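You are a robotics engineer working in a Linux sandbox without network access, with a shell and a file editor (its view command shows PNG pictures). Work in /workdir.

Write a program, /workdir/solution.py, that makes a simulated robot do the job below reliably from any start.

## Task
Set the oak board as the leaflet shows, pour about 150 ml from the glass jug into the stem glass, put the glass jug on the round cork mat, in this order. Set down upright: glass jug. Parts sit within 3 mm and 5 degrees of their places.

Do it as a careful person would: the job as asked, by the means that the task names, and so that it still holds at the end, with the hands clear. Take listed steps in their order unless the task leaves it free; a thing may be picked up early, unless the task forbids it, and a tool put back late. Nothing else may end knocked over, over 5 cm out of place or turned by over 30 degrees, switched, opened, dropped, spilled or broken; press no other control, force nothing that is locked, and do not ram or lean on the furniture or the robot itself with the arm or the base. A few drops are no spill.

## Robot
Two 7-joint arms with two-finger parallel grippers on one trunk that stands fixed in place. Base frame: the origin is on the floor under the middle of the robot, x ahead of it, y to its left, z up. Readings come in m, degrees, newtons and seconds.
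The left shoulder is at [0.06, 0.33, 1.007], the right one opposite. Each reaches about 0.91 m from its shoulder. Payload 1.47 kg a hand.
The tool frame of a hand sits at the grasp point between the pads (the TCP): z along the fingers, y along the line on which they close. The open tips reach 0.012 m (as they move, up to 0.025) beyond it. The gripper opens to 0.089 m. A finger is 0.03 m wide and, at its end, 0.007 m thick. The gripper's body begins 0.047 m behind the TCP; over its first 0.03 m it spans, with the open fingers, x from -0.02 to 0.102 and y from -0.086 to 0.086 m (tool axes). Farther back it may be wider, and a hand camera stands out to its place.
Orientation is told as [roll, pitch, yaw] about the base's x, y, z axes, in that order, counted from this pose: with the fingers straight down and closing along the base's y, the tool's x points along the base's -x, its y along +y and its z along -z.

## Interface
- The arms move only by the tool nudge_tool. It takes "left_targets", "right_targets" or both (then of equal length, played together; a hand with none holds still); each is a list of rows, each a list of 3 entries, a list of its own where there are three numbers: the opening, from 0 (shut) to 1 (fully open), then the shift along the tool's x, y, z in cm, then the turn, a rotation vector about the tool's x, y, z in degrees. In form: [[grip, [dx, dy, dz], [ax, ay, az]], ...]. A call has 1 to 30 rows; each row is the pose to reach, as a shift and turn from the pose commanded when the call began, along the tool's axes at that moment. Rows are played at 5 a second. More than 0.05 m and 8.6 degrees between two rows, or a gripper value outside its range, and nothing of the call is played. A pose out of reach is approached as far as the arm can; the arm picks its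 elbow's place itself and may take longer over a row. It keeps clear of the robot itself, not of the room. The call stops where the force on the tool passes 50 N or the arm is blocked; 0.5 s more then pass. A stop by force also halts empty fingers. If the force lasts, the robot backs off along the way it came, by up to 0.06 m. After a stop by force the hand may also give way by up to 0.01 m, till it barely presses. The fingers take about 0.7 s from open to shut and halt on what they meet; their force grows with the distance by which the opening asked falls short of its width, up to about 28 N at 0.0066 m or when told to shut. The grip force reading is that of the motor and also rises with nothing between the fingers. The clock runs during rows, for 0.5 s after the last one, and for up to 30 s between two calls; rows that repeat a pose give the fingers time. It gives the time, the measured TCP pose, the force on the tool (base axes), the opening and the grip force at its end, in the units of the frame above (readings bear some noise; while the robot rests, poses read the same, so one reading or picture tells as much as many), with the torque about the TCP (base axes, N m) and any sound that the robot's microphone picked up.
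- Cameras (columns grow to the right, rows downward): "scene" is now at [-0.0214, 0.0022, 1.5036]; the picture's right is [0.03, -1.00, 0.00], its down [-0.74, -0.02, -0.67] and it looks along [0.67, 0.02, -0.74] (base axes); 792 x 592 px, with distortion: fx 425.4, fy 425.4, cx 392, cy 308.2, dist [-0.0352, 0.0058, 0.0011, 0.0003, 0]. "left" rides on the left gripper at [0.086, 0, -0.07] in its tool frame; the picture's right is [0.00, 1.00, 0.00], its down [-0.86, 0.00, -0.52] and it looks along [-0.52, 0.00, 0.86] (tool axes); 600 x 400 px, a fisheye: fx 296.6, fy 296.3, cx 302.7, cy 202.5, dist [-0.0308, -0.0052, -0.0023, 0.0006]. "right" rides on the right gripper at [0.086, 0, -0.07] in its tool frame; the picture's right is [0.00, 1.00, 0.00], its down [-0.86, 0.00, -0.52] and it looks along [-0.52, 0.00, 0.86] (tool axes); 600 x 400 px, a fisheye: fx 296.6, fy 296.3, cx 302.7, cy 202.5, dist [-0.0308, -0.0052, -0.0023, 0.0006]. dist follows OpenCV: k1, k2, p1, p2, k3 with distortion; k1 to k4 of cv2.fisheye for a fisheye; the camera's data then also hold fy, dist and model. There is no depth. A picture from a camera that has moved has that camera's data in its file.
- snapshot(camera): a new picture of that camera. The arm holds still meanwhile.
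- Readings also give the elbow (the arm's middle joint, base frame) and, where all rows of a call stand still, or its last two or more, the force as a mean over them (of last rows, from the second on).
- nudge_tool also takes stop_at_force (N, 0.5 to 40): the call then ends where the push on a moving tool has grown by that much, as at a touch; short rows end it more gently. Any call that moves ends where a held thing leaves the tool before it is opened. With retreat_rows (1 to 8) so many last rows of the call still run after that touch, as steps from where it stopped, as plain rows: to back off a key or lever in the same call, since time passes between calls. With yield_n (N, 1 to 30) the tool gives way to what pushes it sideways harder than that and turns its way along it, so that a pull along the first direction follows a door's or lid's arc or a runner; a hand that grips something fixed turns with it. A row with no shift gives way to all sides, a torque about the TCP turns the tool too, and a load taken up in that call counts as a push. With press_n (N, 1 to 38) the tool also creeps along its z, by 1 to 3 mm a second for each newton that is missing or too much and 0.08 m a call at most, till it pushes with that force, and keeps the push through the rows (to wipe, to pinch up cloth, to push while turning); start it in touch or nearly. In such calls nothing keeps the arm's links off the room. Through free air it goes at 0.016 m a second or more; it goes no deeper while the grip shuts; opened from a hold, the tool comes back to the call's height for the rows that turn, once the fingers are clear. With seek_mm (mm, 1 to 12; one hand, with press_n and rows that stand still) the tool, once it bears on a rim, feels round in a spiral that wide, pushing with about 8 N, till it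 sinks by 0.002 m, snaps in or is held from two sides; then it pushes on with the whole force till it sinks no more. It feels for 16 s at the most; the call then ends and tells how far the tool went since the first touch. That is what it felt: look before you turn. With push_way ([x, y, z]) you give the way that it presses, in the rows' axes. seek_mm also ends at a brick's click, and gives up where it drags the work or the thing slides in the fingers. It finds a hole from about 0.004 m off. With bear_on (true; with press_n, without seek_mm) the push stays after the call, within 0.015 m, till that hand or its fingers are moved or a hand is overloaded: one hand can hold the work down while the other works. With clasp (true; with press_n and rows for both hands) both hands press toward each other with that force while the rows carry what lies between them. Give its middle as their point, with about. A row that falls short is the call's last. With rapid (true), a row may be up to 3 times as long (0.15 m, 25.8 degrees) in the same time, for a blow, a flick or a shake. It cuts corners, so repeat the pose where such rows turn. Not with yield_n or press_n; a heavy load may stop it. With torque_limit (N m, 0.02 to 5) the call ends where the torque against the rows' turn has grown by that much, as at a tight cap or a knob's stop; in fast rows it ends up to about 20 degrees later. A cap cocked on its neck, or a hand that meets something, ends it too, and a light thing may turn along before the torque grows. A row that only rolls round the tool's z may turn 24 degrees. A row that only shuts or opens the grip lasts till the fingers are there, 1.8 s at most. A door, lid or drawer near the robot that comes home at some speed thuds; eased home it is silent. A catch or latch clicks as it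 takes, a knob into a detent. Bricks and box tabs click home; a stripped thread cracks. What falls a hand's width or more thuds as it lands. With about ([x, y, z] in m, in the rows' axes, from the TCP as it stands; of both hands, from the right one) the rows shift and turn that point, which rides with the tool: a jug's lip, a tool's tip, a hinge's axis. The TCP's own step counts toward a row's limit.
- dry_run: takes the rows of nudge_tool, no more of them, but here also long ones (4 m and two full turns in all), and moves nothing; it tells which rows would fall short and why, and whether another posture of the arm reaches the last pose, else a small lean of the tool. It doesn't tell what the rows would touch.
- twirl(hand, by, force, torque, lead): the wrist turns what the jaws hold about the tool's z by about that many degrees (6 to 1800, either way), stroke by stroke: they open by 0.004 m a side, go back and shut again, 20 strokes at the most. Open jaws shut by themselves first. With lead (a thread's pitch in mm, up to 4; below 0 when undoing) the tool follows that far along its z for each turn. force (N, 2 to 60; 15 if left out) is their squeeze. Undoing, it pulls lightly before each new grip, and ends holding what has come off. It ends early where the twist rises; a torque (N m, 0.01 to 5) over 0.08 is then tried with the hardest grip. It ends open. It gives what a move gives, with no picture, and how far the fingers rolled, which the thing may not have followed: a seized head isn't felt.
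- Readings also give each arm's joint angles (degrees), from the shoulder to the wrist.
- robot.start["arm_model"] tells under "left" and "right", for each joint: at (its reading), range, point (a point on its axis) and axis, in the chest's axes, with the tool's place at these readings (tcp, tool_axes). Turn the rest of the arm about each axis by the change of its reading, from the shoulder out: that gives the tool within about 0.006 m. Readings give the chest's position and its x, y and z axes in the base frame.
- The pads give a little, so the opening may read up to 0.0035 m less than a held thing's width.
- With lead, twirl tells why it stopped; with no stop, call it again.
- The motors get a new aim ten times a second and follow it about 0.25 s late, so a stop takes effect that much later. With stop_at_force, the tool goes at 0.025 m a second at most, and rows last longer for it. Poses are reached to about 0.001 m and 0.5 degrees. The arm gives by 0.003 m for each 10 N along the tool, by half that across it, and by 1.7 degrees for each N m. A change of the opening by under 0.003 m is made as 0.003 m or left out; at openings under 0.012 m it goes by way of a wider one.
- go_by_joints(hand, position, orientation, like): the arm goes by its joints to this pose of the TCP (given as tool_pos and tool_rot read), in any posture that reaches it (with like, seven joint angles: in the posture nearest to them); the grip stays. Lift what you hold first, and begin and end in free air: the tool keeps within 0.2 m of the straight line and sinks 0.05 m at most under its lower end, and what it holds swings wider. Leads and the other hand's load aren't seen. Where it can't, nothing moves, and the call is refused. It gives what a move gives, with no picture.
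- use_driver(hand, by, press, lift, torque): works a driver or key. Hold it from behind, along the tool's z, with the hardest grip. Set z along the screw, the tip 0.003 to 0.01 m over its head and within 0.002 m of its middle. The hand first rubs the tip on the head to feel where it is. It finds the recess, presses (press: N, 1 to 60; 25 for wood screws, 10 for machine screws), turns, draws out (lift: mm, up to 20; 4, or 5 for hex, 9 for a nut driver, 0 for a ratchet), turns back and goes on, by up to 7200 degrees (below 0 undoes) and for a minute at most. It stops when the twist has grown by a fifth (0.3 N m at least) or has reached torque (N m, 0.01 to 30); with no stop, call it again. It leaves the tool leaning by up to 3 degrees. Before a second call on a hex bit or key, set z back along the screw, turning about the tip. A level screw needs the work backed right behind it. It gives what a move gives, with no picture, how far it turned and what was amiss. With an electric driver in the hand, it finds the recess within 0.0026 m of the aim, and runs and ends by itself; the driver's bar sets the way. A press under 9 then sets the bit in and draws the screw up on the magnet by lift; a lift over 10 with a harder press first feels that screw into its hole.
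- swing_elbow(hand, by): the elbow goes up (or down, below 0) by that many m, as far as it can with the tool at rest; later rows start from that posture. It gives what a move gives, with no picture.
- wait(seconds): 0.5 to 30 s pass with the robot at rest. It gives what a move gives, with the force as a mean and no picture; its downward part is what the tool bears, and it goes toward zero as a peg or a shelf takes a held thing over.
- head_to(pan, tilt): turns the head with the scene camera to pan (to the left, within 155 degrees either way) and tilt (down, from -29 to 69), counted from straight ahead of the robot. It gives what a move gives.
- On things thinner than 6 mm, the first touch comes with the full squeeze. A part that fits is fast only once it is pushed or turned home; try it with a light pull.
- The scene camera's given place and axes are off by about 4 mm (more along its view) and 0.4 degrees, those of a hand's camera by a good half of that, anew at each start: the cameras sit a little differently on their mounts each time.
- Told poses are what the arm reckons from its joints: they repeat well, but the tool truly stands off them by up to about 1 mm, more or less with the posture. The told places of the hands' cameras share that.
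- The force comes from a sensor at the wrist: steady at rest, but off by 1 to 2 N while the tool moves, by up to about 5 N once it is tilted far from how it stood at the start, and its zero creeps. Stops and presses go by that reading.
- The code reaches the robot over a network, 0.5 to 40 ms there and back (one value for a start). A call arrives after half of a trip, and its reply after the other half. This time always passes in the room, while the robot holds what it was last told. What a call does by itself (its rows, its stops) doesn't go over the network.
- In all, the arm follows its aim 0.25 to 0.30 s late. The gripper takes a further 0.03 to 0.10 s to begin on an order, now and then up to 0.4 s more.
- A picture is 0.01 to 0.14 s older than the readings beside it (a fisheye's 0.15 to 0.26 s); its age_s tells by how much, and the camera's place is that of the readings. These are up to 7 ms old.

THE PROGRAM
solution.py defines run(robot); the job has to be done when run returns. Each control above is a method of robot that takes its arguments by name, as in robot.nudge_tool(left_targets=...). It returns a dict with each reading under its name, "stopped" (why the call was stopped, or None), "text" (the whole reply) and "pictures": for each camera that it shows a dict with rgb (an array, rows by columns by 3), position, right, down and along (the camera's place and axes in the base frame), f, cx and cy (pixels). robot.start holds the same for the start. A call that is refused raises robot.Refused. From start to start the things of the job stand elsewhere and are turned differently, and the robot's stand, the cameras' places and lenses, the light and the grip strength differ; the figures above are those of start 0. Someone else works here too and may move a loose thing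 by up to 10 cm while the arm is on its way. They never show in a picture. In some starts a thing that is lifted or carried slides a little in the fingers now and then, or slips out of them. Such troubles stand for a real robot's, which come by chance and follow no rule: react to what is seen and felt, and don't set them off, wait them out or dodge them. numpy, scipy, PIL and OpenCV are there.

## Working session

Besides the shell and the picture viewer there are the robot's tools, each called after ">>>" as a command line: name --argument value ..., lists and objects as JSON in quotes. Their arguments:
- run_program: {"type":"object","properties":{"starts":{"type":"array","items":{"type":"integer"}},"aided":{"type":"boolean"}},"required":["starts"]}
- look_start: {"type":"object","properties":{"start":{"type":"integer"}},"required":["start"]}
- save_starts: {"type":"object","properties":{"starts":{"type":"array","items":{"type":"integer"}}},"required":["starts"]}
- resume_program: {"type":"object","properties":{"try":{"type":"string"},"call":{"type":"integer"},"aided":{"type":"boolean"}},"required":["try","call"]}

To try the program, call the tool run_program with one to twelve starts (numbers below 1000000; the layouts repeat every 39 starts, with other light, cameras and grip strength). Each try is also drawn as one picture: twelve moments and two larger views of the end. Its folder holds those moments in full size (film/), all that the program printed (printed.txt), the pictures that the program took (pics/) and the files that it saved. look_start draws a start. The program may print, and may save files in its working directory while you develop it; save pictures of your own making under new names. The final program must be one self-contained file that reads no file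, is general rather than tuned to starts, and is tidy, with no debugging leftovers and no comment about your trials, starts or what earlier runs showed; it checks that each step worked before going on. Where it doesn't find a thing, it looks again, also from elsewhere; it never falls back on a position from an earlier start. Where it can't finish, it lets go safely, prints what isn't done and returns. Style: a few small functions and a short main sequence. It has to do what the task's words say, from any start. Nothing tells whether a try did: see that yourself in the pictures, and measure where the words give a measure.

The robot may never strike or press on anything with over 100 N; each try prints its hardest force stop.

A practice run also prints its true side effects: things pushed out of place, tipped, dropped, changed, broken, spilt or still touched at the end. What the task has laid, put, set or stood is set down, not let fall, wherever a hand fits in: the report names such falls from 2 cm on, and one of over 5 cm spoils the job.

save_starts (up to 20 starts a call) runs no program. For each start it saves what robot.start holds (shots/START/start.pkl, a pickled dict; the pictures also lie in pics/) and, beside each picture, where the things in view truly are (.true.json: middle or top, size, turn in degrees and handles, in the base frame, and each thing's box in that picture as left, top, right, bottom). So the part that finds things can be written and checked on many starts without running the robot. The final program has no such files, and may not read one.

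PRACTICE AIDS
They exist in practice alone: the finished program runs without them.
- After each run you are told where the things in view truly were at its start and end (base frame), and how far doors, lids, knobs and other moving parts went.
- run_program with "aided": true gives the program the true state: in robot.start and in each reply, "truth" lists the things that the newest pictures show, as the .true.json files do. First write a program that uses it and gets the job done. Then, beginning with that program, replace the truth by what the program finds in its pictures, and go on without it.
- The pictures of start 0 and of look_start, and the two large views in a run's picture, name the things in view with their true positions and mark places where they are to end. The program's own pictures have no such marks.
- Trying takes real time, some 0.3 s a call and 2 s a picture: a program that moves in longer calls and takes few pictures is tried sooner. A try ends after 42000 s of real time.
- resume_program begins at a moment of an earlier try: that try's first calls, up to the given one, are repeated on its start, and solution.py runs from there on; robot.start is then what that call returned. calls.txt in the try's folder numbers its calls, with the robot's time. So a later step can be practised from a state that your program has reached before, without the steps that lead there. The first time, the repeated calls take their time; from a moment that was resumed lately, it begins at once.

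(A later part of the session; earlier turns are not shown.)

```bash
cd /workdir && cat src/40_table.py src/50_plan.py devlog.py fake.py t.py
```

```text
# ---------------------------------------------------------------- keeping track of the table

class Table:
    """The robot's picture of what stands where."""

    def __init__(self, robot):
        self.robot, self.arms = robot, [Arm(robot, "left"), Arm(robot, "right")]
        self.board, self.leaflet, self.cork = Board("board"), Leaflet("leaflet"), CorkMat("cork mat")
        self.mats, self.glass, self.jug = [GreyMat("left mat"), GreyMat("right mat")], Glass("glass"), Jug("jug")
        self.parts = [Jar("sesame jar"), Jar("hemp jar"), Jar("chia jar"), Dish("goji dish"), Strawberry("strawberry"),
                      Scoop("scoop"), self.glass, Straw("red straw", REDDER), Straw("green straw", GREENER)]
        self.flats, self.loose = [*self.mats, self.cork, self.board], [self.jug, *self.parts]
        self.props, self.head_error = [], np.eye(4)

    def other(self, arm):
        return self.arms[arm is self.arms[0]]

    def nearest(self, place):
        return self.arms[int(place[1] < 0)]

    def floor(self):
        return [Solid(shift(1.2, 0, TABLE - 0.2), (1, 1, 0.2)), *self.props, *(s for flat in self.flats for s in flat.solids())]

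    def uprights(self, *without):
        without += tuple(arm.held for arm in self.arms)
        return [solid for thing in (self.leaflet, *self.loose) if thing not in without for solid in thing.solids()]

    def solids(self, arm):
        """All that an arm has to keep clear of; as long as the tall things aren't found, all the room they may take."""
        unknown = [solid for thing, solid in ((self.glass, Solid(shift(0.8, 0, TABLE), (0.55, 1, 0.18))),
                                              (self.leaflet, Solid(shift(1, 0, TABLE), (0.38, 0.4, 0.28)))) if thing.pose is None]
        return self.floor() + self.uprights() + self.other(arm).solids() + unknown

    def spots(self, centre, radius, thing, step=0.008):
        """Points on whatever is the ground round the centre, where nothing else stands."""
        across = np.arange(-radius, radius, step)
        spots = np.column_stack(grid(centre[0] + across, centre[1] + across, TABLE))
        spots = spots[(spots[:, 0] > 0.22) & (spots[:, 0] < 1)]
        if thing in self.loose:
            for flat in self.flats:
                spots[clearance(flat.solids(), np.insert(spots, 3, 0.001, 1)[:, None]) < 0, 2] = TABLE + flat.height
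            spots = spots[clearance(self.uprights(thing), np.insert(spots + (0, 0, 0.015), 3, 0.004, 1)[:, None]) > 0]
            spots = spots[distance(Solid(self.leaflet.pose @ shift(y=0.2), (0.21, 0.2, 0.1)), spots) > 0.02]
        return spots

    def find(self, thing, views, centre, radius):
        placed, share = thing.search(views, self.spots(centre, radius, thing, 0.008 if thing in self.loose else 0.012))
        found = share > 0.25 and thing.score(views, placed) > 0.35
        if found:
            thing.pose = placed
        return found

    def rest(self):
        for arm in self.arms:
            arm.rest(self.solids(arm))

    def overview(self):
        self.rest()
        view = View(self.robot.snapshot(camera="scene")["pictures"]["scene"])
        view.pose = view.pose @ self.head_error
        for arm in self.arms:
            arm.mask(view)
        return view

    def look_round(self, spot, reach, elevation, count, arm=None):
        """Pictures of a spot from several sides."""
        arm, views = arm or self.nearest(spot), []
        self.other(arm).rest(self.solids(self.other(arm)))
        for _ in range(count):
            views.append(arm.peek(spot, reach, elevation, self.solids(arm), views))
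        return views

    def survey(self):
        """Find everything: the board from the head, then each side of it from the hands."""
        self.robot.head_to(pan=0, tilt=52)
        above = self.overview()
        if not self.find(self.board, [above], (0.65, 0), 0.3):
            raise Trouble("the board is not in sight")
        centre = self.board.pose[:3, 3]
        sides = [centre + (-0.09, 0.35 * arm.outward, 0.03) for arm in self.arms]
        close = [self.look_round(side, 0.37, 58, 3) for side in sides]
        self.board.pose, _ = self.board.fit(close[0] + close[1], self.board.pose, WIDE)
        error, _ = align([(above, self.board.shape)], lambda x, *_: inv(above.pose @ nudge_of(x)) @ self.board.pose,
                         [0.004] * 3 + [0.4] * 3, WIDE)
        above.pose, self.head_error = above.pose @ nudge_of(error), self.head_error @ nudge_of(error)
        for mat, views, side in zip(self.mats, close, sides):
            self.find(mat, views, side, 0.2)
        self.find(self.leaflet, [above] + close[0] + close[1], centre + (0.15, 0, 0), 0.17)
        self.find(self.cork, [above] + close[0] + close[1], centre - (0.2, 0, 0), 0.25)
        for thing in self.loose:
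            side = int(not isinstance(thing, (Jug, Glass, Straw)))
            if self.find(thing, [above] + close[side], sides[side], 0.33):
                thing.study(close[side])
                heading = np.degrees(np.arctan2(thing.pose[1, 2], thing.pose[0, 2]))
                self.props += [Solid(shift(*(thing.pose @ shift(z=z))[:2, 3], TABLE + 0.01) @ turn("z", heading),
                                     (0.005, 0.011, 0.01)) for z in thing.props]

    def follow(self, thing, views):
        """Correct a thing's pose from new views, also if it has been moved. Tells whether they show it."""
        placed, share = thing.fit(views, thing.pose, WIDE)
        if share > 0.35 and thing.score(views, placed) > 0.3:
            thing.pose = placed
            return True
        return self.find(thing, views, thing.middle(thing.pose), 0.14)

    def inspect(self, thing):
        """Look closely at a thing."""
        views = self.look_round(thing.middle(thing.pose), 0.15 + thing.height / 2, 40, 2)
        if not self.follow(thing, views):
            raise Trouble(f"the {thing.name} is not where it was")
        thing.study(views)


# ---------------------------------------------------------------- choosing grips and ways

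SPINS = turn("z", np.arange(0, 360, 15))
SLACK, BACK, RISE, LIFT = 0.012, shift(z=-0.06), shift(z=0.07), shift(z=0.12)
Plan = namedtuple("Plan", "cost arm width grasp posture")


def way_in(grasps):
    """From above, along the fingers to the grasps, then straight up. Setting down goes the other way."""
    return np.concatenate([[RISE @ grasps @ BACK], steps([RISE @ grasps @ BACK, grasps @ BACK, grasps, LIFT @ grasps], 0.031)])


def appraise(table, arm, thing, width, paths):
    """What each path costs (infinite if the arm can't follow it freely), and the posture to begin it in."""
    floor, uprights = table.floor(), table.uprights(thing)
    hand = np.vstack([hand_balls(width + SLACK), hand_balls(width)[[0, 2, 17, 19]]])
    hand[:, 3] += 0.005 * (hand[:, 3] > 0.02)
    cost, starts, live = np.zeros(paths.shape[1]), np.zeros((paths.shape[1], 7)), np.arange(paths.shape[1])
    for step in np.argsort(paths[:, 0, 2, 3]):
        balls = carry_balls(paths[step, live], hand)
        gap = np.where(clearance(floor, balls, 0.002) > 0.001, clearance(uprights, balls), 0)
        cost[live] = np.maximum(cost[live], (0.03 if step in (0, len(paths) - 1) else 0.012) / np.maximum(gap, 1e-6))
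        live = live[gap > 0.003]
    out = np.full(len(cost), np.inf)
    if len(live):
        q, reached = arm.chain.postures(paths[0, live], 3)
        starts[live] = q[np.arange(len(q)), np.argmin(np.where(reached, arm.chain.strain(q), np.inf), 1)]
        trail, good = arm.chain.follow(starts[live], paths[:, live])
        good &= arm.gap(trail[::2], floor + uprights, hand[-7:-4]).min(0) > 0.02
        out[live] = np.where(good, cost[live] + arm.chain.strain(trail).max(0), np.inf)
    return out, starts


def setting_down(table, arm, thing, width, tools):
    """Cost and first posture for setting the thing down with the tool at each of these poses."""
    flat = tools.reshape(-1, 4, 4)
    _, first, back = np.unique(np.round(flat * 2000).astype(int), axis=0, return_index=True, return_inverse=True)
    cost, starts = appraise(table, arm, thing, width, way_in(flat[first])[::-1])
    return cost[back].reshape(tools.shape[:-2]), starts[back].reshape(tools.shape[:-2] + (7,))


def grasps_of(thing, hold):
    """The grips from all sides, one of them the top side, without those where the hand meets the thing itself."""
    grasps = (turn("z", np.degrees(np.arctan2(*-thing.pose[2, 1::-1]))) @ SPINS[:, None] @ hold.tools).reshape(-1, 4, 4)
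    free = clearance(thing.body, carry_balls(grasps, hand_balls(hold.width))) > -0.001
    for back in (0, 0.015, 0.03):
        free &= clearance(thing.body, carry_balls(grasps @ shift(z=-back), hand_balls(hold.width + SLACK))) > 0.002
    return grasps[free]


def plan_pick(table, thing, afterwards):
    """The best way to take the thing. afterwards(arm, width, grasps) is what it then costs to do the rest."""
    best = Plan(np.inf, *[None] * 4)
    near = table.nearest(thing.pose[:3, 3])
    for arm in (near, table.other(near)):
        for hold in thing.holds:
            if best.cost < 3:
                return best
            grasps = grasps_of(thing, hold)
            cost, starts = appraise(table, arm, thing, hold.width, way_in(thing.pose @ grasps))
            able = np.flatnonzero(np.isfinite(cost))
            if len(able):
                cost[able] += afterwards(arm, hold.width, grasps[able])
                i = np.argmin(cost)
                best = min(best, Plan(cost[i], arm, hold.width, grasps[i], starts[i]), key=lambda plan: plan.cost)
    return best


def plan_move(table, thing, goals, extra=0.0):
    """The best way to take the thing so that it can be set down at one of the goals."""
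    return plan_pick(table, thing, lambda arm, width, grasps: np.min(
        setting_down(table, arm, thing, width, goals @ grasps[:, None])[0] + extra, 1))


# ---- dev logging tail
import pickle as _pk, time as _tm, traceback as _tb
np.set_printoptions(precision=2,suppress=True,linewidth=200)
_LOG=dict(views=[],fits=[]);_ST=dict(n=0,t=0)
def log(*a):
    with open('log.txt','a') as f: print('[%d %.0f]'%(_ST['n'],_ST['t']),*a,file=f)
class _Proxy:
    def __init__(s,r): s._r=r;s.start=r.start;s.Refused=r.Refused
    def __getattr__(s,n):
        f=getattr(s._r,n)
        def g(**k):
            _ST['n']+=1
            try: r=f(**k)
            except s.Refused as e: _ST['n']-=1;log('REFUSED',n,e);raise
            _ST['k']=_ST.get('k',-1)+(n=='snapshot')
            _ST['t']=r.get('time',_ST['t']);_ST['last']=r
            if 'truth' in r and n=='snapshot': _ST['truth']=r['truth']
            if n!='snapshot':
                rest=[l for l in r['text'].split('\n') if l.split(':')[0] not in r]
                if r.get('stopped') or len(k)>1 and n=='nudge_tool' or 'sound' in r['text'] or 'reach' in r['text']: log(' ',n,{a:b for a,b in k.items() if 'targets' not in a and n=='nudge_tool'},r.get('stopped'),'|',' '.join(rest)[:400],r.get('sound',''))
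            return r
        return g
_vi=View.__init__
def _vinit(s,p): _vi(s,p);s.n=_ST['n'];s.k=_ST.get('k',-1);s.truth=_ST.get('truth');_LOG['views'].append(None);s.slot=len(_LOG['views'])-1;_LIVE.add(s)
import weakref as _wr
_LIVE=_wr.WeakSet()
def _vdel(s): _LOG['views'][s.slot]=(s.n,s.k,s.pose,np.packbits(s.free>.5),s.truth)
View.__del__=_vdel
View.__init__=_vinit
def keep(name,views,shape,P):
    _LOG['fits'].append((_ST['n'],name,P,[(v.n,v.pose,np.float32(trace(v,shape,inv(v.pose)@P)[1:3])) for v in views]))
def tilt(P): return np.degrees(np.arccos(np.clip(P[2,2],-1,1)))
_KEY={'glass':'stem glass','goji dish':'goji','board':'oak','left mat':'grey','right mat':'grey','red straw':'red paper','green straw':'green paper'}
def terr(t,P):
    x=[x for x in _ST.get('truth',[]) if _KEY.get(t.name,t.name.split()[0]) in x['name']];m=t.middle(P)
    if not x: return 'at %s tilt %.1f'%(np.round(m*1000,1),tilt(P))
    x=min(x,key=lambda x:norm(m-x.get('centre',x.get('top'))))
    return 'err %s tilt %.1f/%.0f'%(np.round(1000*(m-x.get('centre',x.get('top'))),1),tilt(P),x.get('tilt',0))
def _wrap(name):
    f=getattr(Table,name)
    def g(s,thing,views,*a):
        t0=_tm.process_time();ok=f(s,thing,views,*a)
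        if thing.pose is None: log(name,thing.name,'NOT FOUND');return ok
        keep(thing.name,views,thing.shape,thing.pose)
        log(name,thing.name,bool(ok),'score %.2f share %.2f'%(thing.score(views,thing.pose),Thing.fit(thing,views,thing.pose,(1.2,))[1]),terr(thing,thing.pose),'%.1fs'%(_tm.process_time()-t0));return ok
    setattr(Table,name,g)
_wrap('find');_wrap('follow')
_pp=plan_pick
def plan_pick(table,thing,afterwards):
    t0=_tm.process_time();p=_pp(table,thing,afterwards)
    log('plan',thing.name,'cost %.2f'%p.cost,*([p.arm.side,p.width,'pitch %.0f'%np.degrees(np.arcsin(np.clip(-p.grasp[2,2],-1,1))),'camup %.1f'%p.grasp[2,0],'z %.3f'%p.grasp[2,3],np.round(np.degrees(p.posture))] if p.arm else []),'%.1fs'%(_tm.process_time()-t0));return p
_run=run
def run(robot):
    try: _run(_Proxy(robot))
    except Exception: log(_tb.format_exc());raise
    finally:
        for v in list(_LIVE): _vdel(v)
        _pk.dump(_LOG,open('log.pkl','wb'))
"""kinematic stand-in for the robot: catches code errors and tests the planner (perception is stubbed with the truth)"""
import pickle,json,sys,os,time
def truth_of(s):
    T={}
    for c in ('scene','left','right'):
        for x in json.load(open(f'/workdir/shots/{s}/pics/000_{c}.true.json'))['things']: T[x['name']]=x
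    return T
class Fake:
    class Refused(Exception): pass
    def __init__(s,n):
        s.start=pickle.load(open(f'/workdir/shots/{n}/start.pkl','rb'));s.t=0;s.pics=0
        s.ch={k:Chain(s.start,k) for k in ('left','right')};s.q={k:np.radians(s.start[k+'_joint angles']) for k in s.ch};s.w={k:.089 for k in s.ch}
    def reply(s):
        r=dict(time=s.t,stopped=None,text='',pictures=s.start['pictures'])
        for k,c in s.ch.items():
            T=c.forward(s.q[k])[0]
            r.update({k+'_tool_pos':T[:3,3],k+'_tool_rot':Rotation.from_matrix((T@turn('y',180))[:3,:3]).as_euler('xyz',degrees=True),k+'_joint angles':np.degrees(s.q[k]),k+'_width':s.w[k],k+'_force':[0,0,0],k+'_finger_force':0})
        return r
    def wait(s,seconds): s.t+=seconds;return s.reply()
    def head_to(s,**k): return s.reply()
    def snapshot(s,camera): s.pics+=1;return s.reply()
    def go_by_joints(s,hand,position,orientation,like): s.t+=1+np.abs(np.radians(like)-s.q[hand]).max();s.q[hand]=np.radians(like);return s.reply()
    def nudge_tool(s,left_targets=None,right_targets=None,**o):
        k,rows=('left',left_targets) if left_targets else ('right',right_targets);c=s.ch[k];T=c.forward(s.q[k])[0];last=T
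        assert len(rows)<=30
        for g,d,a in rows:
            G=T@pose(np.radians(a),np.array(d)/100);far,wide=apart(last,G);assert far<=.05 and wide<=8.6 and 0<=g<=1;last=G
            s.q[k]=c.solve(s.q[k],G,4)[0];s.w[k]=max(g*.089,s.block(k,G)) if hasattr(s,'block') else g*.089
        s.t+=.5+.2*len(rows);return s.reply()
def true_pose(t,T,n):
    key={'glass':'stem glass','board':'oak','red straw':'red paper','green straw':'green paper'}.get(t.name,t.name.split()[0])
    b=T['oak board']['centre']
    if t.name=='leaflet': return shift(b[0]+.115,b[1]-.03,.74)@turn('z',-90)
    if t.name=='left mat': g=T['stem glass'];return shift(*g['centre'][:2],.74)@turn('z',g['yaw'])@shift(-.06,-.06)
    if t.name=='right mat': g=T['wooden seed scoop'];return shift(*g['centre'][:2],.74)@turn('z',g['yaw'])@shift(-.028,-.09)
    x=[x for k,x in T.items() if key in k][0]
    if 'top' in x: return shift(*x['top'][:2],.74)
    if t.name=='jug': return shift(*x['centre'][:2],.748)@turn('z',x['yaw']-90)@shift(.018)
    if x['tilt']<3: return shift(*x['centre'][:2],x['foot_top_z'][0])@turn('z',x['yaw'])
    if t.name=='scoop': return shift(*x['centre'])@turn('z',x['yaw']-180)@turn('y',95)@turn('z',-90)@shift(z=-.046)
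    return shift(*x['centre'])@turn('z',x['yaw']+SIGN)@turn('y',x['tilt'])@shift(z=-t.height/2)
SIGN=-90
def stub(n):
    T=truth_of(n);G=globals()
    G['align']=lambda sights,place,spread,spans=0:(np.zeros(len(spread)),0.9)
    Thing.search=lambda t,v,sp:(true_pose(t,T,n) if t.pose is None else t.pose,0.9)
    for c in (Thing,Straw,Jar,Jug,Scoop,Strawberry): c.fit=lambda t,v,g,spans=0,loose=1:(g,0.9);c.score=lambda t,v,p:0.9;c.study=lambda t,v:None
exec(compile(open('solution.py').read(),'solution.py','exec'));exec(open('fake.py').read())
os.makedirs('/tmp/f',exist_ok=True);os.chdir('/tmp/f');open('log.txt','w')
_ST["truth"]=[];stub(10);r=Fake(10);t0=time.time()
try: run(r)
finally: print(r.t,r.pics,time.time()-t0);os.system('grep -E "plan|place" log.txt')
```

```bash
cd /workdir && cat exp2.py lib.py show.py ed.py det.py t2.py
```

```text
def pick(table, thing, plan, squeeze=0):
    arm = plan.arm
    table.other(arm).rest(table.solids(table.other(arm)))
    arm.grip(plan.width + SLACK)
    arm.jump(plan.posture, table.solids(arm))
    arm.move(thing.pose @ plan.grasp @ BACK)
    view = arm.look()
    P, sh = thing.fit([view], thing.pose); keep(thing.name,[view],thing.shape,P)
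    log('pre', sh, 1000*(inv(arm.tool)@P-inv(arm.tool)@thing.pose)[:3,3], terr(thing,P))
    arm.move(thing.pose @ plan.grasp, length=0.005, stop_at_force=5)
    log('at grasp', 1000*(inv(thing.pose@plan.grasp)@arm.tool)[:3,3], arm.force)
    if squeeze:
        for w in squeeze:
            arm.grip(w); log('grip', w, arm.width, _ST['last'][arm.side+'_finger_force'], arm.force)
    else:
        arm.grip(0); log('grip', arm.width, _ST['last'][arm.side+'_finger_force'], arm.force)
    arm.held, arm.hold = thing, inv(arm.tool) @ thing.pose
    arm.move(LIFT @ arm.tool); log('lifted', arm.width, arm.force)

def refit(arm, view):
    thing=arm.held
    x,sh=align([(view,thing.shape)],lambda x,*_: inv(arm.lens)@nudge_of(x)@arm.hold,[0.001,0.001,0.001,0.5,1.5,0.5],WIDE)
    arm.hold=nudge_of(x)@arm.hold;keep(thing.name,[view],thing.shape,arm.tool@arm.hold)
    log('hold',1000*x[:3],x[3:],'%.2f'%sh,terr(thing,arm.tool@arm.hold))

def insert(table, arm, thing, width):
    board=table.board
    cost, starts = setting_down(table, arm, thing, width, board.seat(thing) @ shift(z=0.016*(thing.name=='strawberry')) @ SPINS @ inv(arm.hold))
    i = np.argmin(cost); log('place cost', cost[i])
    arm.jump(starts[i], table.solids(arm))
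    goal=lambda z: shift(z=HOLE_DEPTH+z) @ board.seat(thing) @ SPINS[i] @ inv(arm.hold)
    for z in (0.04,0.008):
        arm.move(goal(z)); view=arm.look(); refit(arm,view)
        view.hide(carry_balls(arm.tool,arm.load()))
        x,sh=align([(view,board.holes)],lambda x,*_: inv(view.pose)@board.pose@nudge_of(x),[0.002,0.002,0.0005,0.05,0.05,0.5])
        board.pose=board.pose@nudge_of(x);keep('board',[view],board.holes,board.pose);log('board',1000*x[:3],x[3:],'%.2f'%sh)
    arm.move(goal(0.003)); f0=arm.force; log('hover off',1000*(arm.tool-goal(0.003))[:3,3],f0)
    depth=lambda: 1000*(goal(0)-arm.tool)[2,3]
    st=arm.play([*steps([arm.tool,goal(-0.003)],0.001),*steps([goal(-0.003),goal(-0.024)],0.002)],stop_at_force=3)
    arm.wait();log('down',depth(),arm.force-f0,arm.width)
    if depth()<4 and thing.name!='strawberry':
        arm.play([arm.tool]*3,press_n=6,seek_mm=4,push_way=list(-arm.tool[2,:3]))
        arm.wait();log('seek',depth(),1000*(arm.tool-goal(0))[:2,3],arm.force-f0,arm.width)
    refit(arm,arm.look())
    arm.grip(width+0.01);thing.pose=board.seat(thing);arm.held=None
    arm.move(arm.tool@BACK,length=0.008);view=arm.look();P,sh=thing.fit([view],thing.pose);keep(thing.name,[view],thing.shape,P)
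    log('after',sh,terr(thing,P),terr(thing,thing.pose))
    arm.move(RISE@arm.tool);arm.grip(FULL_OPENING)


def pour_poses(glass, directions, tilts):
    tilts=np.asarray(tilts,float)[:,None]
    back, up = np.interp(tilts,(0,30),(0.05,0.012)), np.interp(tilts,(0,30,45,70),(0.045,0.04,0.025,0.015))
    return pose(place=glass.pose[:3,3]) @ turn("z",directions) @ shift(-back,0,glass.height+up) @ turn("y",tilts) @ shift(-0.045,0,-0.12)
D=np.arange(0,360,15)
def pouring(table,arm,width,grasps):
    J=pour_poses(table.glass,D,np.arange(0,85,7));J=np.concatenate([shift(z=0.06)@J[:1],shift(z=0.03)@J[:1],J])
    gap=clearance(table.uprights(table.jug,table.glass),carry_balls(J,table.jug.balls())).min(0)
    cost,q=appraise(table,arm,table.jug,width,(J[:,None]@grasps[:,None]).reshape(len(J),-1,4,4))
    return cost.reshape(len(grasps),-1)+np.where(gap>0.008,0.012/np.maximum(gap,1e-3),np.inf),q.reshape(len(grasps),-1,7)

def run(robot):
    table = Table(robot)
    table.survey()
    for thing in table.parts[6:]:
      for attempt in range(3):
        table.inspect(thing)
        goals=table.board.seat(thing) @ SPINS
        plan = plan_move(table, thing, goals)
        if isinstance(thing,Straw) and plan.cost>3:
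            thing.pose=thing.pose@shift(z=.19)@turn('x',180);plan = plan_move(table, thing, goals)
        if not plan.arm: continue
        try:
            pick(table, thing, plan, {'red straw':(0.0085,0.008,0.0077,0.0074),'green straw':(0.0074,0.0071,0.0068,0.0065)}.get(thing.name))
            insert(table, plan.arm, thing, plan.width);break
        except Trouble as e:
            log('TROUBLE',e);plan.arm.held=None;plan.arm.look();plan.arm.move(RISE@plan.arm.tool);plan.arm.grip(FULL_OPENING)
    jug=table.jug
    for attempt in range(3):
        table.inspect(jug);log('jug yaw',np.degrees(np.arctan2(jug.pose[1,0],jug.pose[0,0])))
        plan=plan_pick(table,jug,lambda arm,w,g:pouring(table,arm,w,g)[0].min(1));arm=plan.arm
        try: pick(table,jug,plan);break
        except Trouble as e:
            log('TROUBLE',e);plan.arm.held=None;plan.arm.look();plan.arm.move(RISE@plan.arm.tool);plan.arm.grip(FULL_OPENING)
    cost,q=pouring(table,arm,plan.width,inv(arm.hold)[None]);i=np.argmin(cost[0]);log('dir',D[i])
    T=arm.chain.forward(q[0,i])[0]
    arm.move(T,length=0.015,angle=4)
    at=lambda t: pour_poses(table.glass,D[i:i+1],t)[:,0]@inv(arm.hold)
    other=table.other(arm)
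    sweep=[Solid(pose(place=b[:3]),b[3:]) for b in carry_balls(at([0,30,60,85]),hand_balls(.07)[-7:]).reshape(-1,4)]
    other.peek(table.glass.pose[:3,3]+(0,0,0.135),0.19,8,table.solids(other)+sweep)
    arm.move(at([0])[0]);S=[]
    def note(t):
        arm.wait(1);log('tilt',t,'%.1f'%tilt(arm.tool@arm.hold),arm.force,_ST['last'][arm.side+'_ft_torque'],arm.width)
    def pics(t):
        for a in (arm,other):
            v=a.look();S.append((t,v.n,v.pose,arm.tool@arm.hold,table.glass.pose))
        log([x for x in _ST['truth'] if 'glass' in x['name']]);_pk.dump(S,open('pour.pkl','wb'))
    note(0);note(0);arm.wait(10);note(0);pics(0);last=0
    for t in (20,30,35,40,44,48,52,56,60,63):
        arm.play(at(np.arange(last,t+0.1,1.0)));last=t
        if t in (30,44,48,56,63): pics(t)
        note(t);note(t);note(t)
    arm.wait(5);note(t);pics(t)
    arm.play(at(np.linspace(last,0,15)));note(0);note(0);pics(0)
import glob,pickle,sys,os,time
for _f in sorted(glob.glob('/workdir/src/*.py')): exec(compile(open(_f).read(),_f,'exec'))
from mont import mont
np.set_printoptions(precision=3,suppress=True,linewidth=200)
def overlay(view,items,scale=2,crop=None,gamma=1):
    im=cv2.resize(np.clip(view.rgb,0,255),None,fx=scale,fy=scale,interpolation=cv2.INTER_CUBIC)
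    im=(255*(np.clip(im,0,255)/255.)**gamma).astype(np.uint8);allp=[]
    for shape,T in items:
        pts,px,n,c=trace(view,shape,inv(view.pose)@T)
        for p,m in zip((px+0.5)*scale-0.5,n):
            cv2.line(im,tuple((p*16).astype(int)),tuple(((p+m*2.5)*16).astype(int)),(0,255,255),1,cv2.LINE_AA,4)
        allp.append(px)
    if crop:
        c=np.concatenate(allp);c=((c.min(0)+c.max(0))/2*scale).astype(int) if len(c) else np.array([300,200])*scale
        im=np.pad(im,((crop,crop),(crop,crop),(0,0)));im=im[c[1]:c[1]+2*crop,c[0]:c[0]+2*crop]
    return im
def thaw(d):
    v=View.__new__(View);v.__dict__.update(d);v.rgb=np.float32(v.rgb);v.free=np.float32(v.free);v.soft=np.log(cv2.GaussianBlur(v.rgb,(0,0),1.2)+20);return v
def survey(s):
    D,T=pickle.load(open(sorted(glob.glob(f'/workdir/runs/*_start{s}/survey.pkl'))[-1],'rb'))
    return [thaw(d) for d in D],T
import json
class Run:
    def __init__(s,pat):
        s.dir=sorted(glob.glob(f'/workdir/runs/{pat}'))[-1];L=pickle.load(open(s.dir+'/log.pkl','rb'));s.fits=L['fits'];s.L=L
        s.V={v[0]:v for v in L['views'] if v and v[1]>=0}
        s.pics=[f for f in sorted(glob.glob(s.dir+'/pics/*.png'),key=lambda f:int(f.split('/')[-1].split('_')[0])) if '/000_' not in f[len(s.dir):]]
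    def view(s,n):
        _,k,P,free,truth=s.V[n];p=json.load(open(s.pics[k][:-3]+'json'));p['rgb']=cv2.imread(s.pics[k])[:,:,::-1];p.setdefault('model','')
        v=View(p);v.pose=P;v.free=np.float32(np.unpackbits(free)[:v.free.size].reshape(v.free.shape));v.truth=truth;v.n=n;return v
    def sets(s,name):
        return [(n,nm,P,[s.view(v[0]) for v in vs]) for n,nm,P,vs in s.fits if name in nm]
def plot(x,ys,lo=None,hi=None,size=(380,180)):
    im=np.full((size[1],size[0],3),255,np.uint8);ys=np.array(ys);lo=ys.min() if lo is None else lo;hi=ys.max() if hi is None else hi
    X=lambda v:(np.asarray(v)-np.min(x))/np.ptp(x)*(size[0]-1);Y=lambda v:(hi-np.asarray(v))/(hi-lo)*(size[1]-1)
    cv2.line(im,(int(X(0)),0),(int(X(0)),size[1]),(200,200,200));cv2.line(im,(0,int(Y(0))),(size[0],int(Y(0))),(200,200,200));cv2.rectangle(im,(0,0),(size[0]-1,size[1]-1),(0,0,0))
    for y,c in zip(ys,[(0,0,255),(255,0,0),(0,160,0),(200,0,200),(0,0,0)]): cv2.polylines(im,[np.int32(np.c_[X(x),Y(y)])],False,c,1,cv2.LINE_AA)
    cv2.putText(im,'%.2f..%.2f'%(lo,hi),(size[0]-100,12),0,.4,(0,0,0));return im
S8=(41,47,55,70,50,71,40,100)
def tr(v,key): return [x for x in v.truth if key in x['name']][0]
def table_of(R,upto='jug'):
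    """a Table (no robot) with the flats as the run found them, and the survey views"""
    t=Table.__new__(Table);A=Arm
    class N:
        def __init__(s,r,side): s.side=side;s.held=None;s.outward=1 if side=='left' else -1
    globals()['Arm']=N;Table.__init__(t,None);globals()['Arm']=A
    for th in t.flats+[t.leaflet]:
        f=[f for f in R.fits if f[1]==th.name]
        if f: th.pose=f[0][2]
    V=[R.view(n) for n in sorted(R.V)[:7]];t.board.pose=t.board.fit(V[1:],t.board.pose,WIDE)[0]
    return t,V
"""show.py RUN call[:name] ... : overlays of the logged fits"""
import sys,pickle,glob,cv2,numpy as np
from mont import mont
run=glob.glob(f'/workdir/runs/{sys.argv[1]}')[0];L=pickle.load(open(run+'/log.pkl','rb'))
PIC=dict(zip([int(l.split()[0]) for l in open(run+'/calls.txt') if 'snapshot' in l],sorted(glob.glob(run+'/pics/*.png'),key=lambda f:int(f.split('/')[-1].split('_')[0]))[3:]))
ims=[];lab=[];S=2;C=200;full=False
for a in sys.argv[2:]:
    if a=='full': full=True;S=1;continue
    if a[0]=='x': S=float(a[1:]);continue
    n,_,name=a.partition(':');V={}
    for k,nm,P,views in L['fits']:
        if k==int(n) and name in nm:
            for vn,_,tr in views: V.setdefault(vn,[]).append(tr)
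    if not V: V={int(n):[]}
    for vn,trs in V.items():
        f=PIC[vn];im=cv2.resize(cv2.imread(f)[:,:,::-1],None,fx=S,fy=S,interpolation=cv2.INTER_CUBIC)
        for px,nn in trs:
            for p,m in zip((px+.5)*S-.5,nn): cv2.line(im,tuple((p*16).astype(int)),tuple(((p+m*1.5)*16).astype(int)),(0,255,255),1,cv2.LINE_AA,4)
        if not full:
            c=trs[0][0] if trs and len(trs[0][0]) else np.array([[300,200]]);c=((c.min(0)+c.max(0))/2*S).astype(int)
            im=np.pad(im,((C,C),(C,C),(0,0)))[c[1]:c[1]+2*C,c[0]:c[0]+2*C]
        ims.append(np.ascontiguousarray(im));lab.append(f'{a} {vn}')
mont(ims,'/workdir/v/a.png',min(len(ims),3 if full else 4),labels=lab)
class Ed:
    def __init__(s,p): s.p=p;s.s=open(p).read()
    def rep(s,a,b,n=1):
        assert a in s.s,(s.p,a)
        s.s=s.s.replace(a,b) if n==0 else s.s.replace(a,b,n);open(s.p,'w').write(s.s);return s
    def cut(s,a,z,b):
        i=s.s.index(a);j=s.s.index(z,i+1) if z else len(s.s)
        s.s=s.s[:i]+b+s.s[j:];open(s.p,'w').write(s.s);return s
"""det.py name-filter : detection over all saved surveys"""
from lib import *
exec(open('fake.py').read())
OLD=(0,10,2,3,7,8,11,16,17,21,22,31,32,36)
def bare():
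    t=Table.__new__(Table);G=Table.__init__.__globals__;A=G['Arm']
    class N:
        def __init__(s,r,side): s.side=side;s.held=None;s.outward=1 if side=='left' else -1
    G['Arm']=N;Table.__init__(t,None);G['Arm']=A;return t
def scene(s):
    t=bare()
    if s in OLD:
        V,T=survey(s);close=[[v for v in V if v.tag==k] for k in ('left','right')]
    else:
        R=Run(f'*_start{s}');V=[R.view(n) for n in sorted(R.V)[:7]];close=[V[1:4],V[4:7]]
    T=truth_of(s%39);above=V[0];f=f'/tmp/flats{s}.pkl'
    t.board.pose=t.board.fit(V[1:],true_pose(t.board,T,s),WIDE)[0];centre=t.board.pose[:3,3]
    sides=[centre+(-0.09,0.35*a.outward,0.03) for a in t.arms]
    e,_=align([(above,t.board.shape)],lambda x,*_: inv(above.pose@nudge_of(x))@t.board.pose,[0.004]*3+[0.4]*3,WIDE);above.pose=above.pose@nudge_of(e)
    if os.path.exists(f): t.mats[0].pose,t.mats[1].pose,t.leaflet.pose=pickle.load(open(f,'rb'))
    else:
        for m,v,sd in zip(t.mats,close,sides): t.find(m,v,sd,.2)
        t.find(t.leaflet,V,centre+(.15,0,0),.17);pickle.dump((t.mats[0].pose,t.mats[1].pose,t.leaflet.pose),open(f,'wb'))
    return t,above,close,sides,T
def one(s):
    t,above,close,sides,T=scene(s);out=[]
    for th in [t.cork]+t.loose:
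        try: P0=true_pose(th,T,s)
        except IndexError: continue
        if any(k in th.name for k in sys.argv[1].split(',')):
            side=int(not isinstance(th,(Jug,Glass,Straw)));V=[above]+close[side];t0=time.time();c,r=sides[side],.33
            if th is t.cork: V=[above]+close[0]+close[1];c,r=t.board.pose[:3,3]-(.2,0,0),.25
            P,sh=th.search(V,t.spots(c,r,th));e=1000*norm(th.middle(P)-th.middle(P0));a=abs(np.degrees(np.arccos(P[2,2].clip(-1,1))-np.arccos(P0[2,2].clip(-1,1))))
            out.append('%s %s%.0fmm %.0f° sc %.2f sh %.2f %.0fs'%(th.name[:6],'BAD ' if e>12 else '',e,a,th.score(V,P),sh,time.time()-t0))
        th.pose=P0
    return str(s)+' '+' | '.join(out)
if __name__=='__main__':
    from multiprocessing import Pool
    cv2.setNumThreads(1)
    for l in Pool(2).imap(one,[int(a) for a in sys.argv[2:]] or OLD+S8): print(l)
from lib import *
for s in S8:
    R=Run(f'018_start{s}');out=[s]
    for th,key,nm in ((Jug('j'),'close jug','jug'),(Scoop('s'),'close scoop','scoop'),(Strawberry('b'),'close straw','strawberry')):
        n,_,P,V=R.sets(key)[0];x=tr(V[0],nm)
        for W in (V,V[:2]):
            th.pose,sh=th.fit(W,P);th.study(W);P2=th.pose
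            if nm=='jug': out.append('jug %.0f'%((np.degrees(np.arctan2(P2[1,0],P2[0,0]))-x['yaw']+270)%360-180))
            if nm=='scoop': out.append('scoop %.0f %.2f %.2f'%(np.degrees(np.arctan2(P2[2,0],-P2[0,0])),sh,th.score(W,P2)))
            if nm=='strawberry': out.append('berry %.0f/%d'%(tilt_of(P2),x['tilt']))
        if nm=='jug':
            H=np.arange(30,110,.25);rr=np.arange(31.5,35,.25)
            M=np.array([[sharpness(Drawing([(*circle(r/1000,h/1000),ANY)],.3),V,P2) for r in rr] for h in H[140:240:2]]);i,j=np.unravel_index(M.argmax(),M.shape);out.append('level %.1f r %.2f z0 %.1f'%(H[140+2*i],rr[j],1000*P2[2,3]))
    print(*out,sep=' | ')
```

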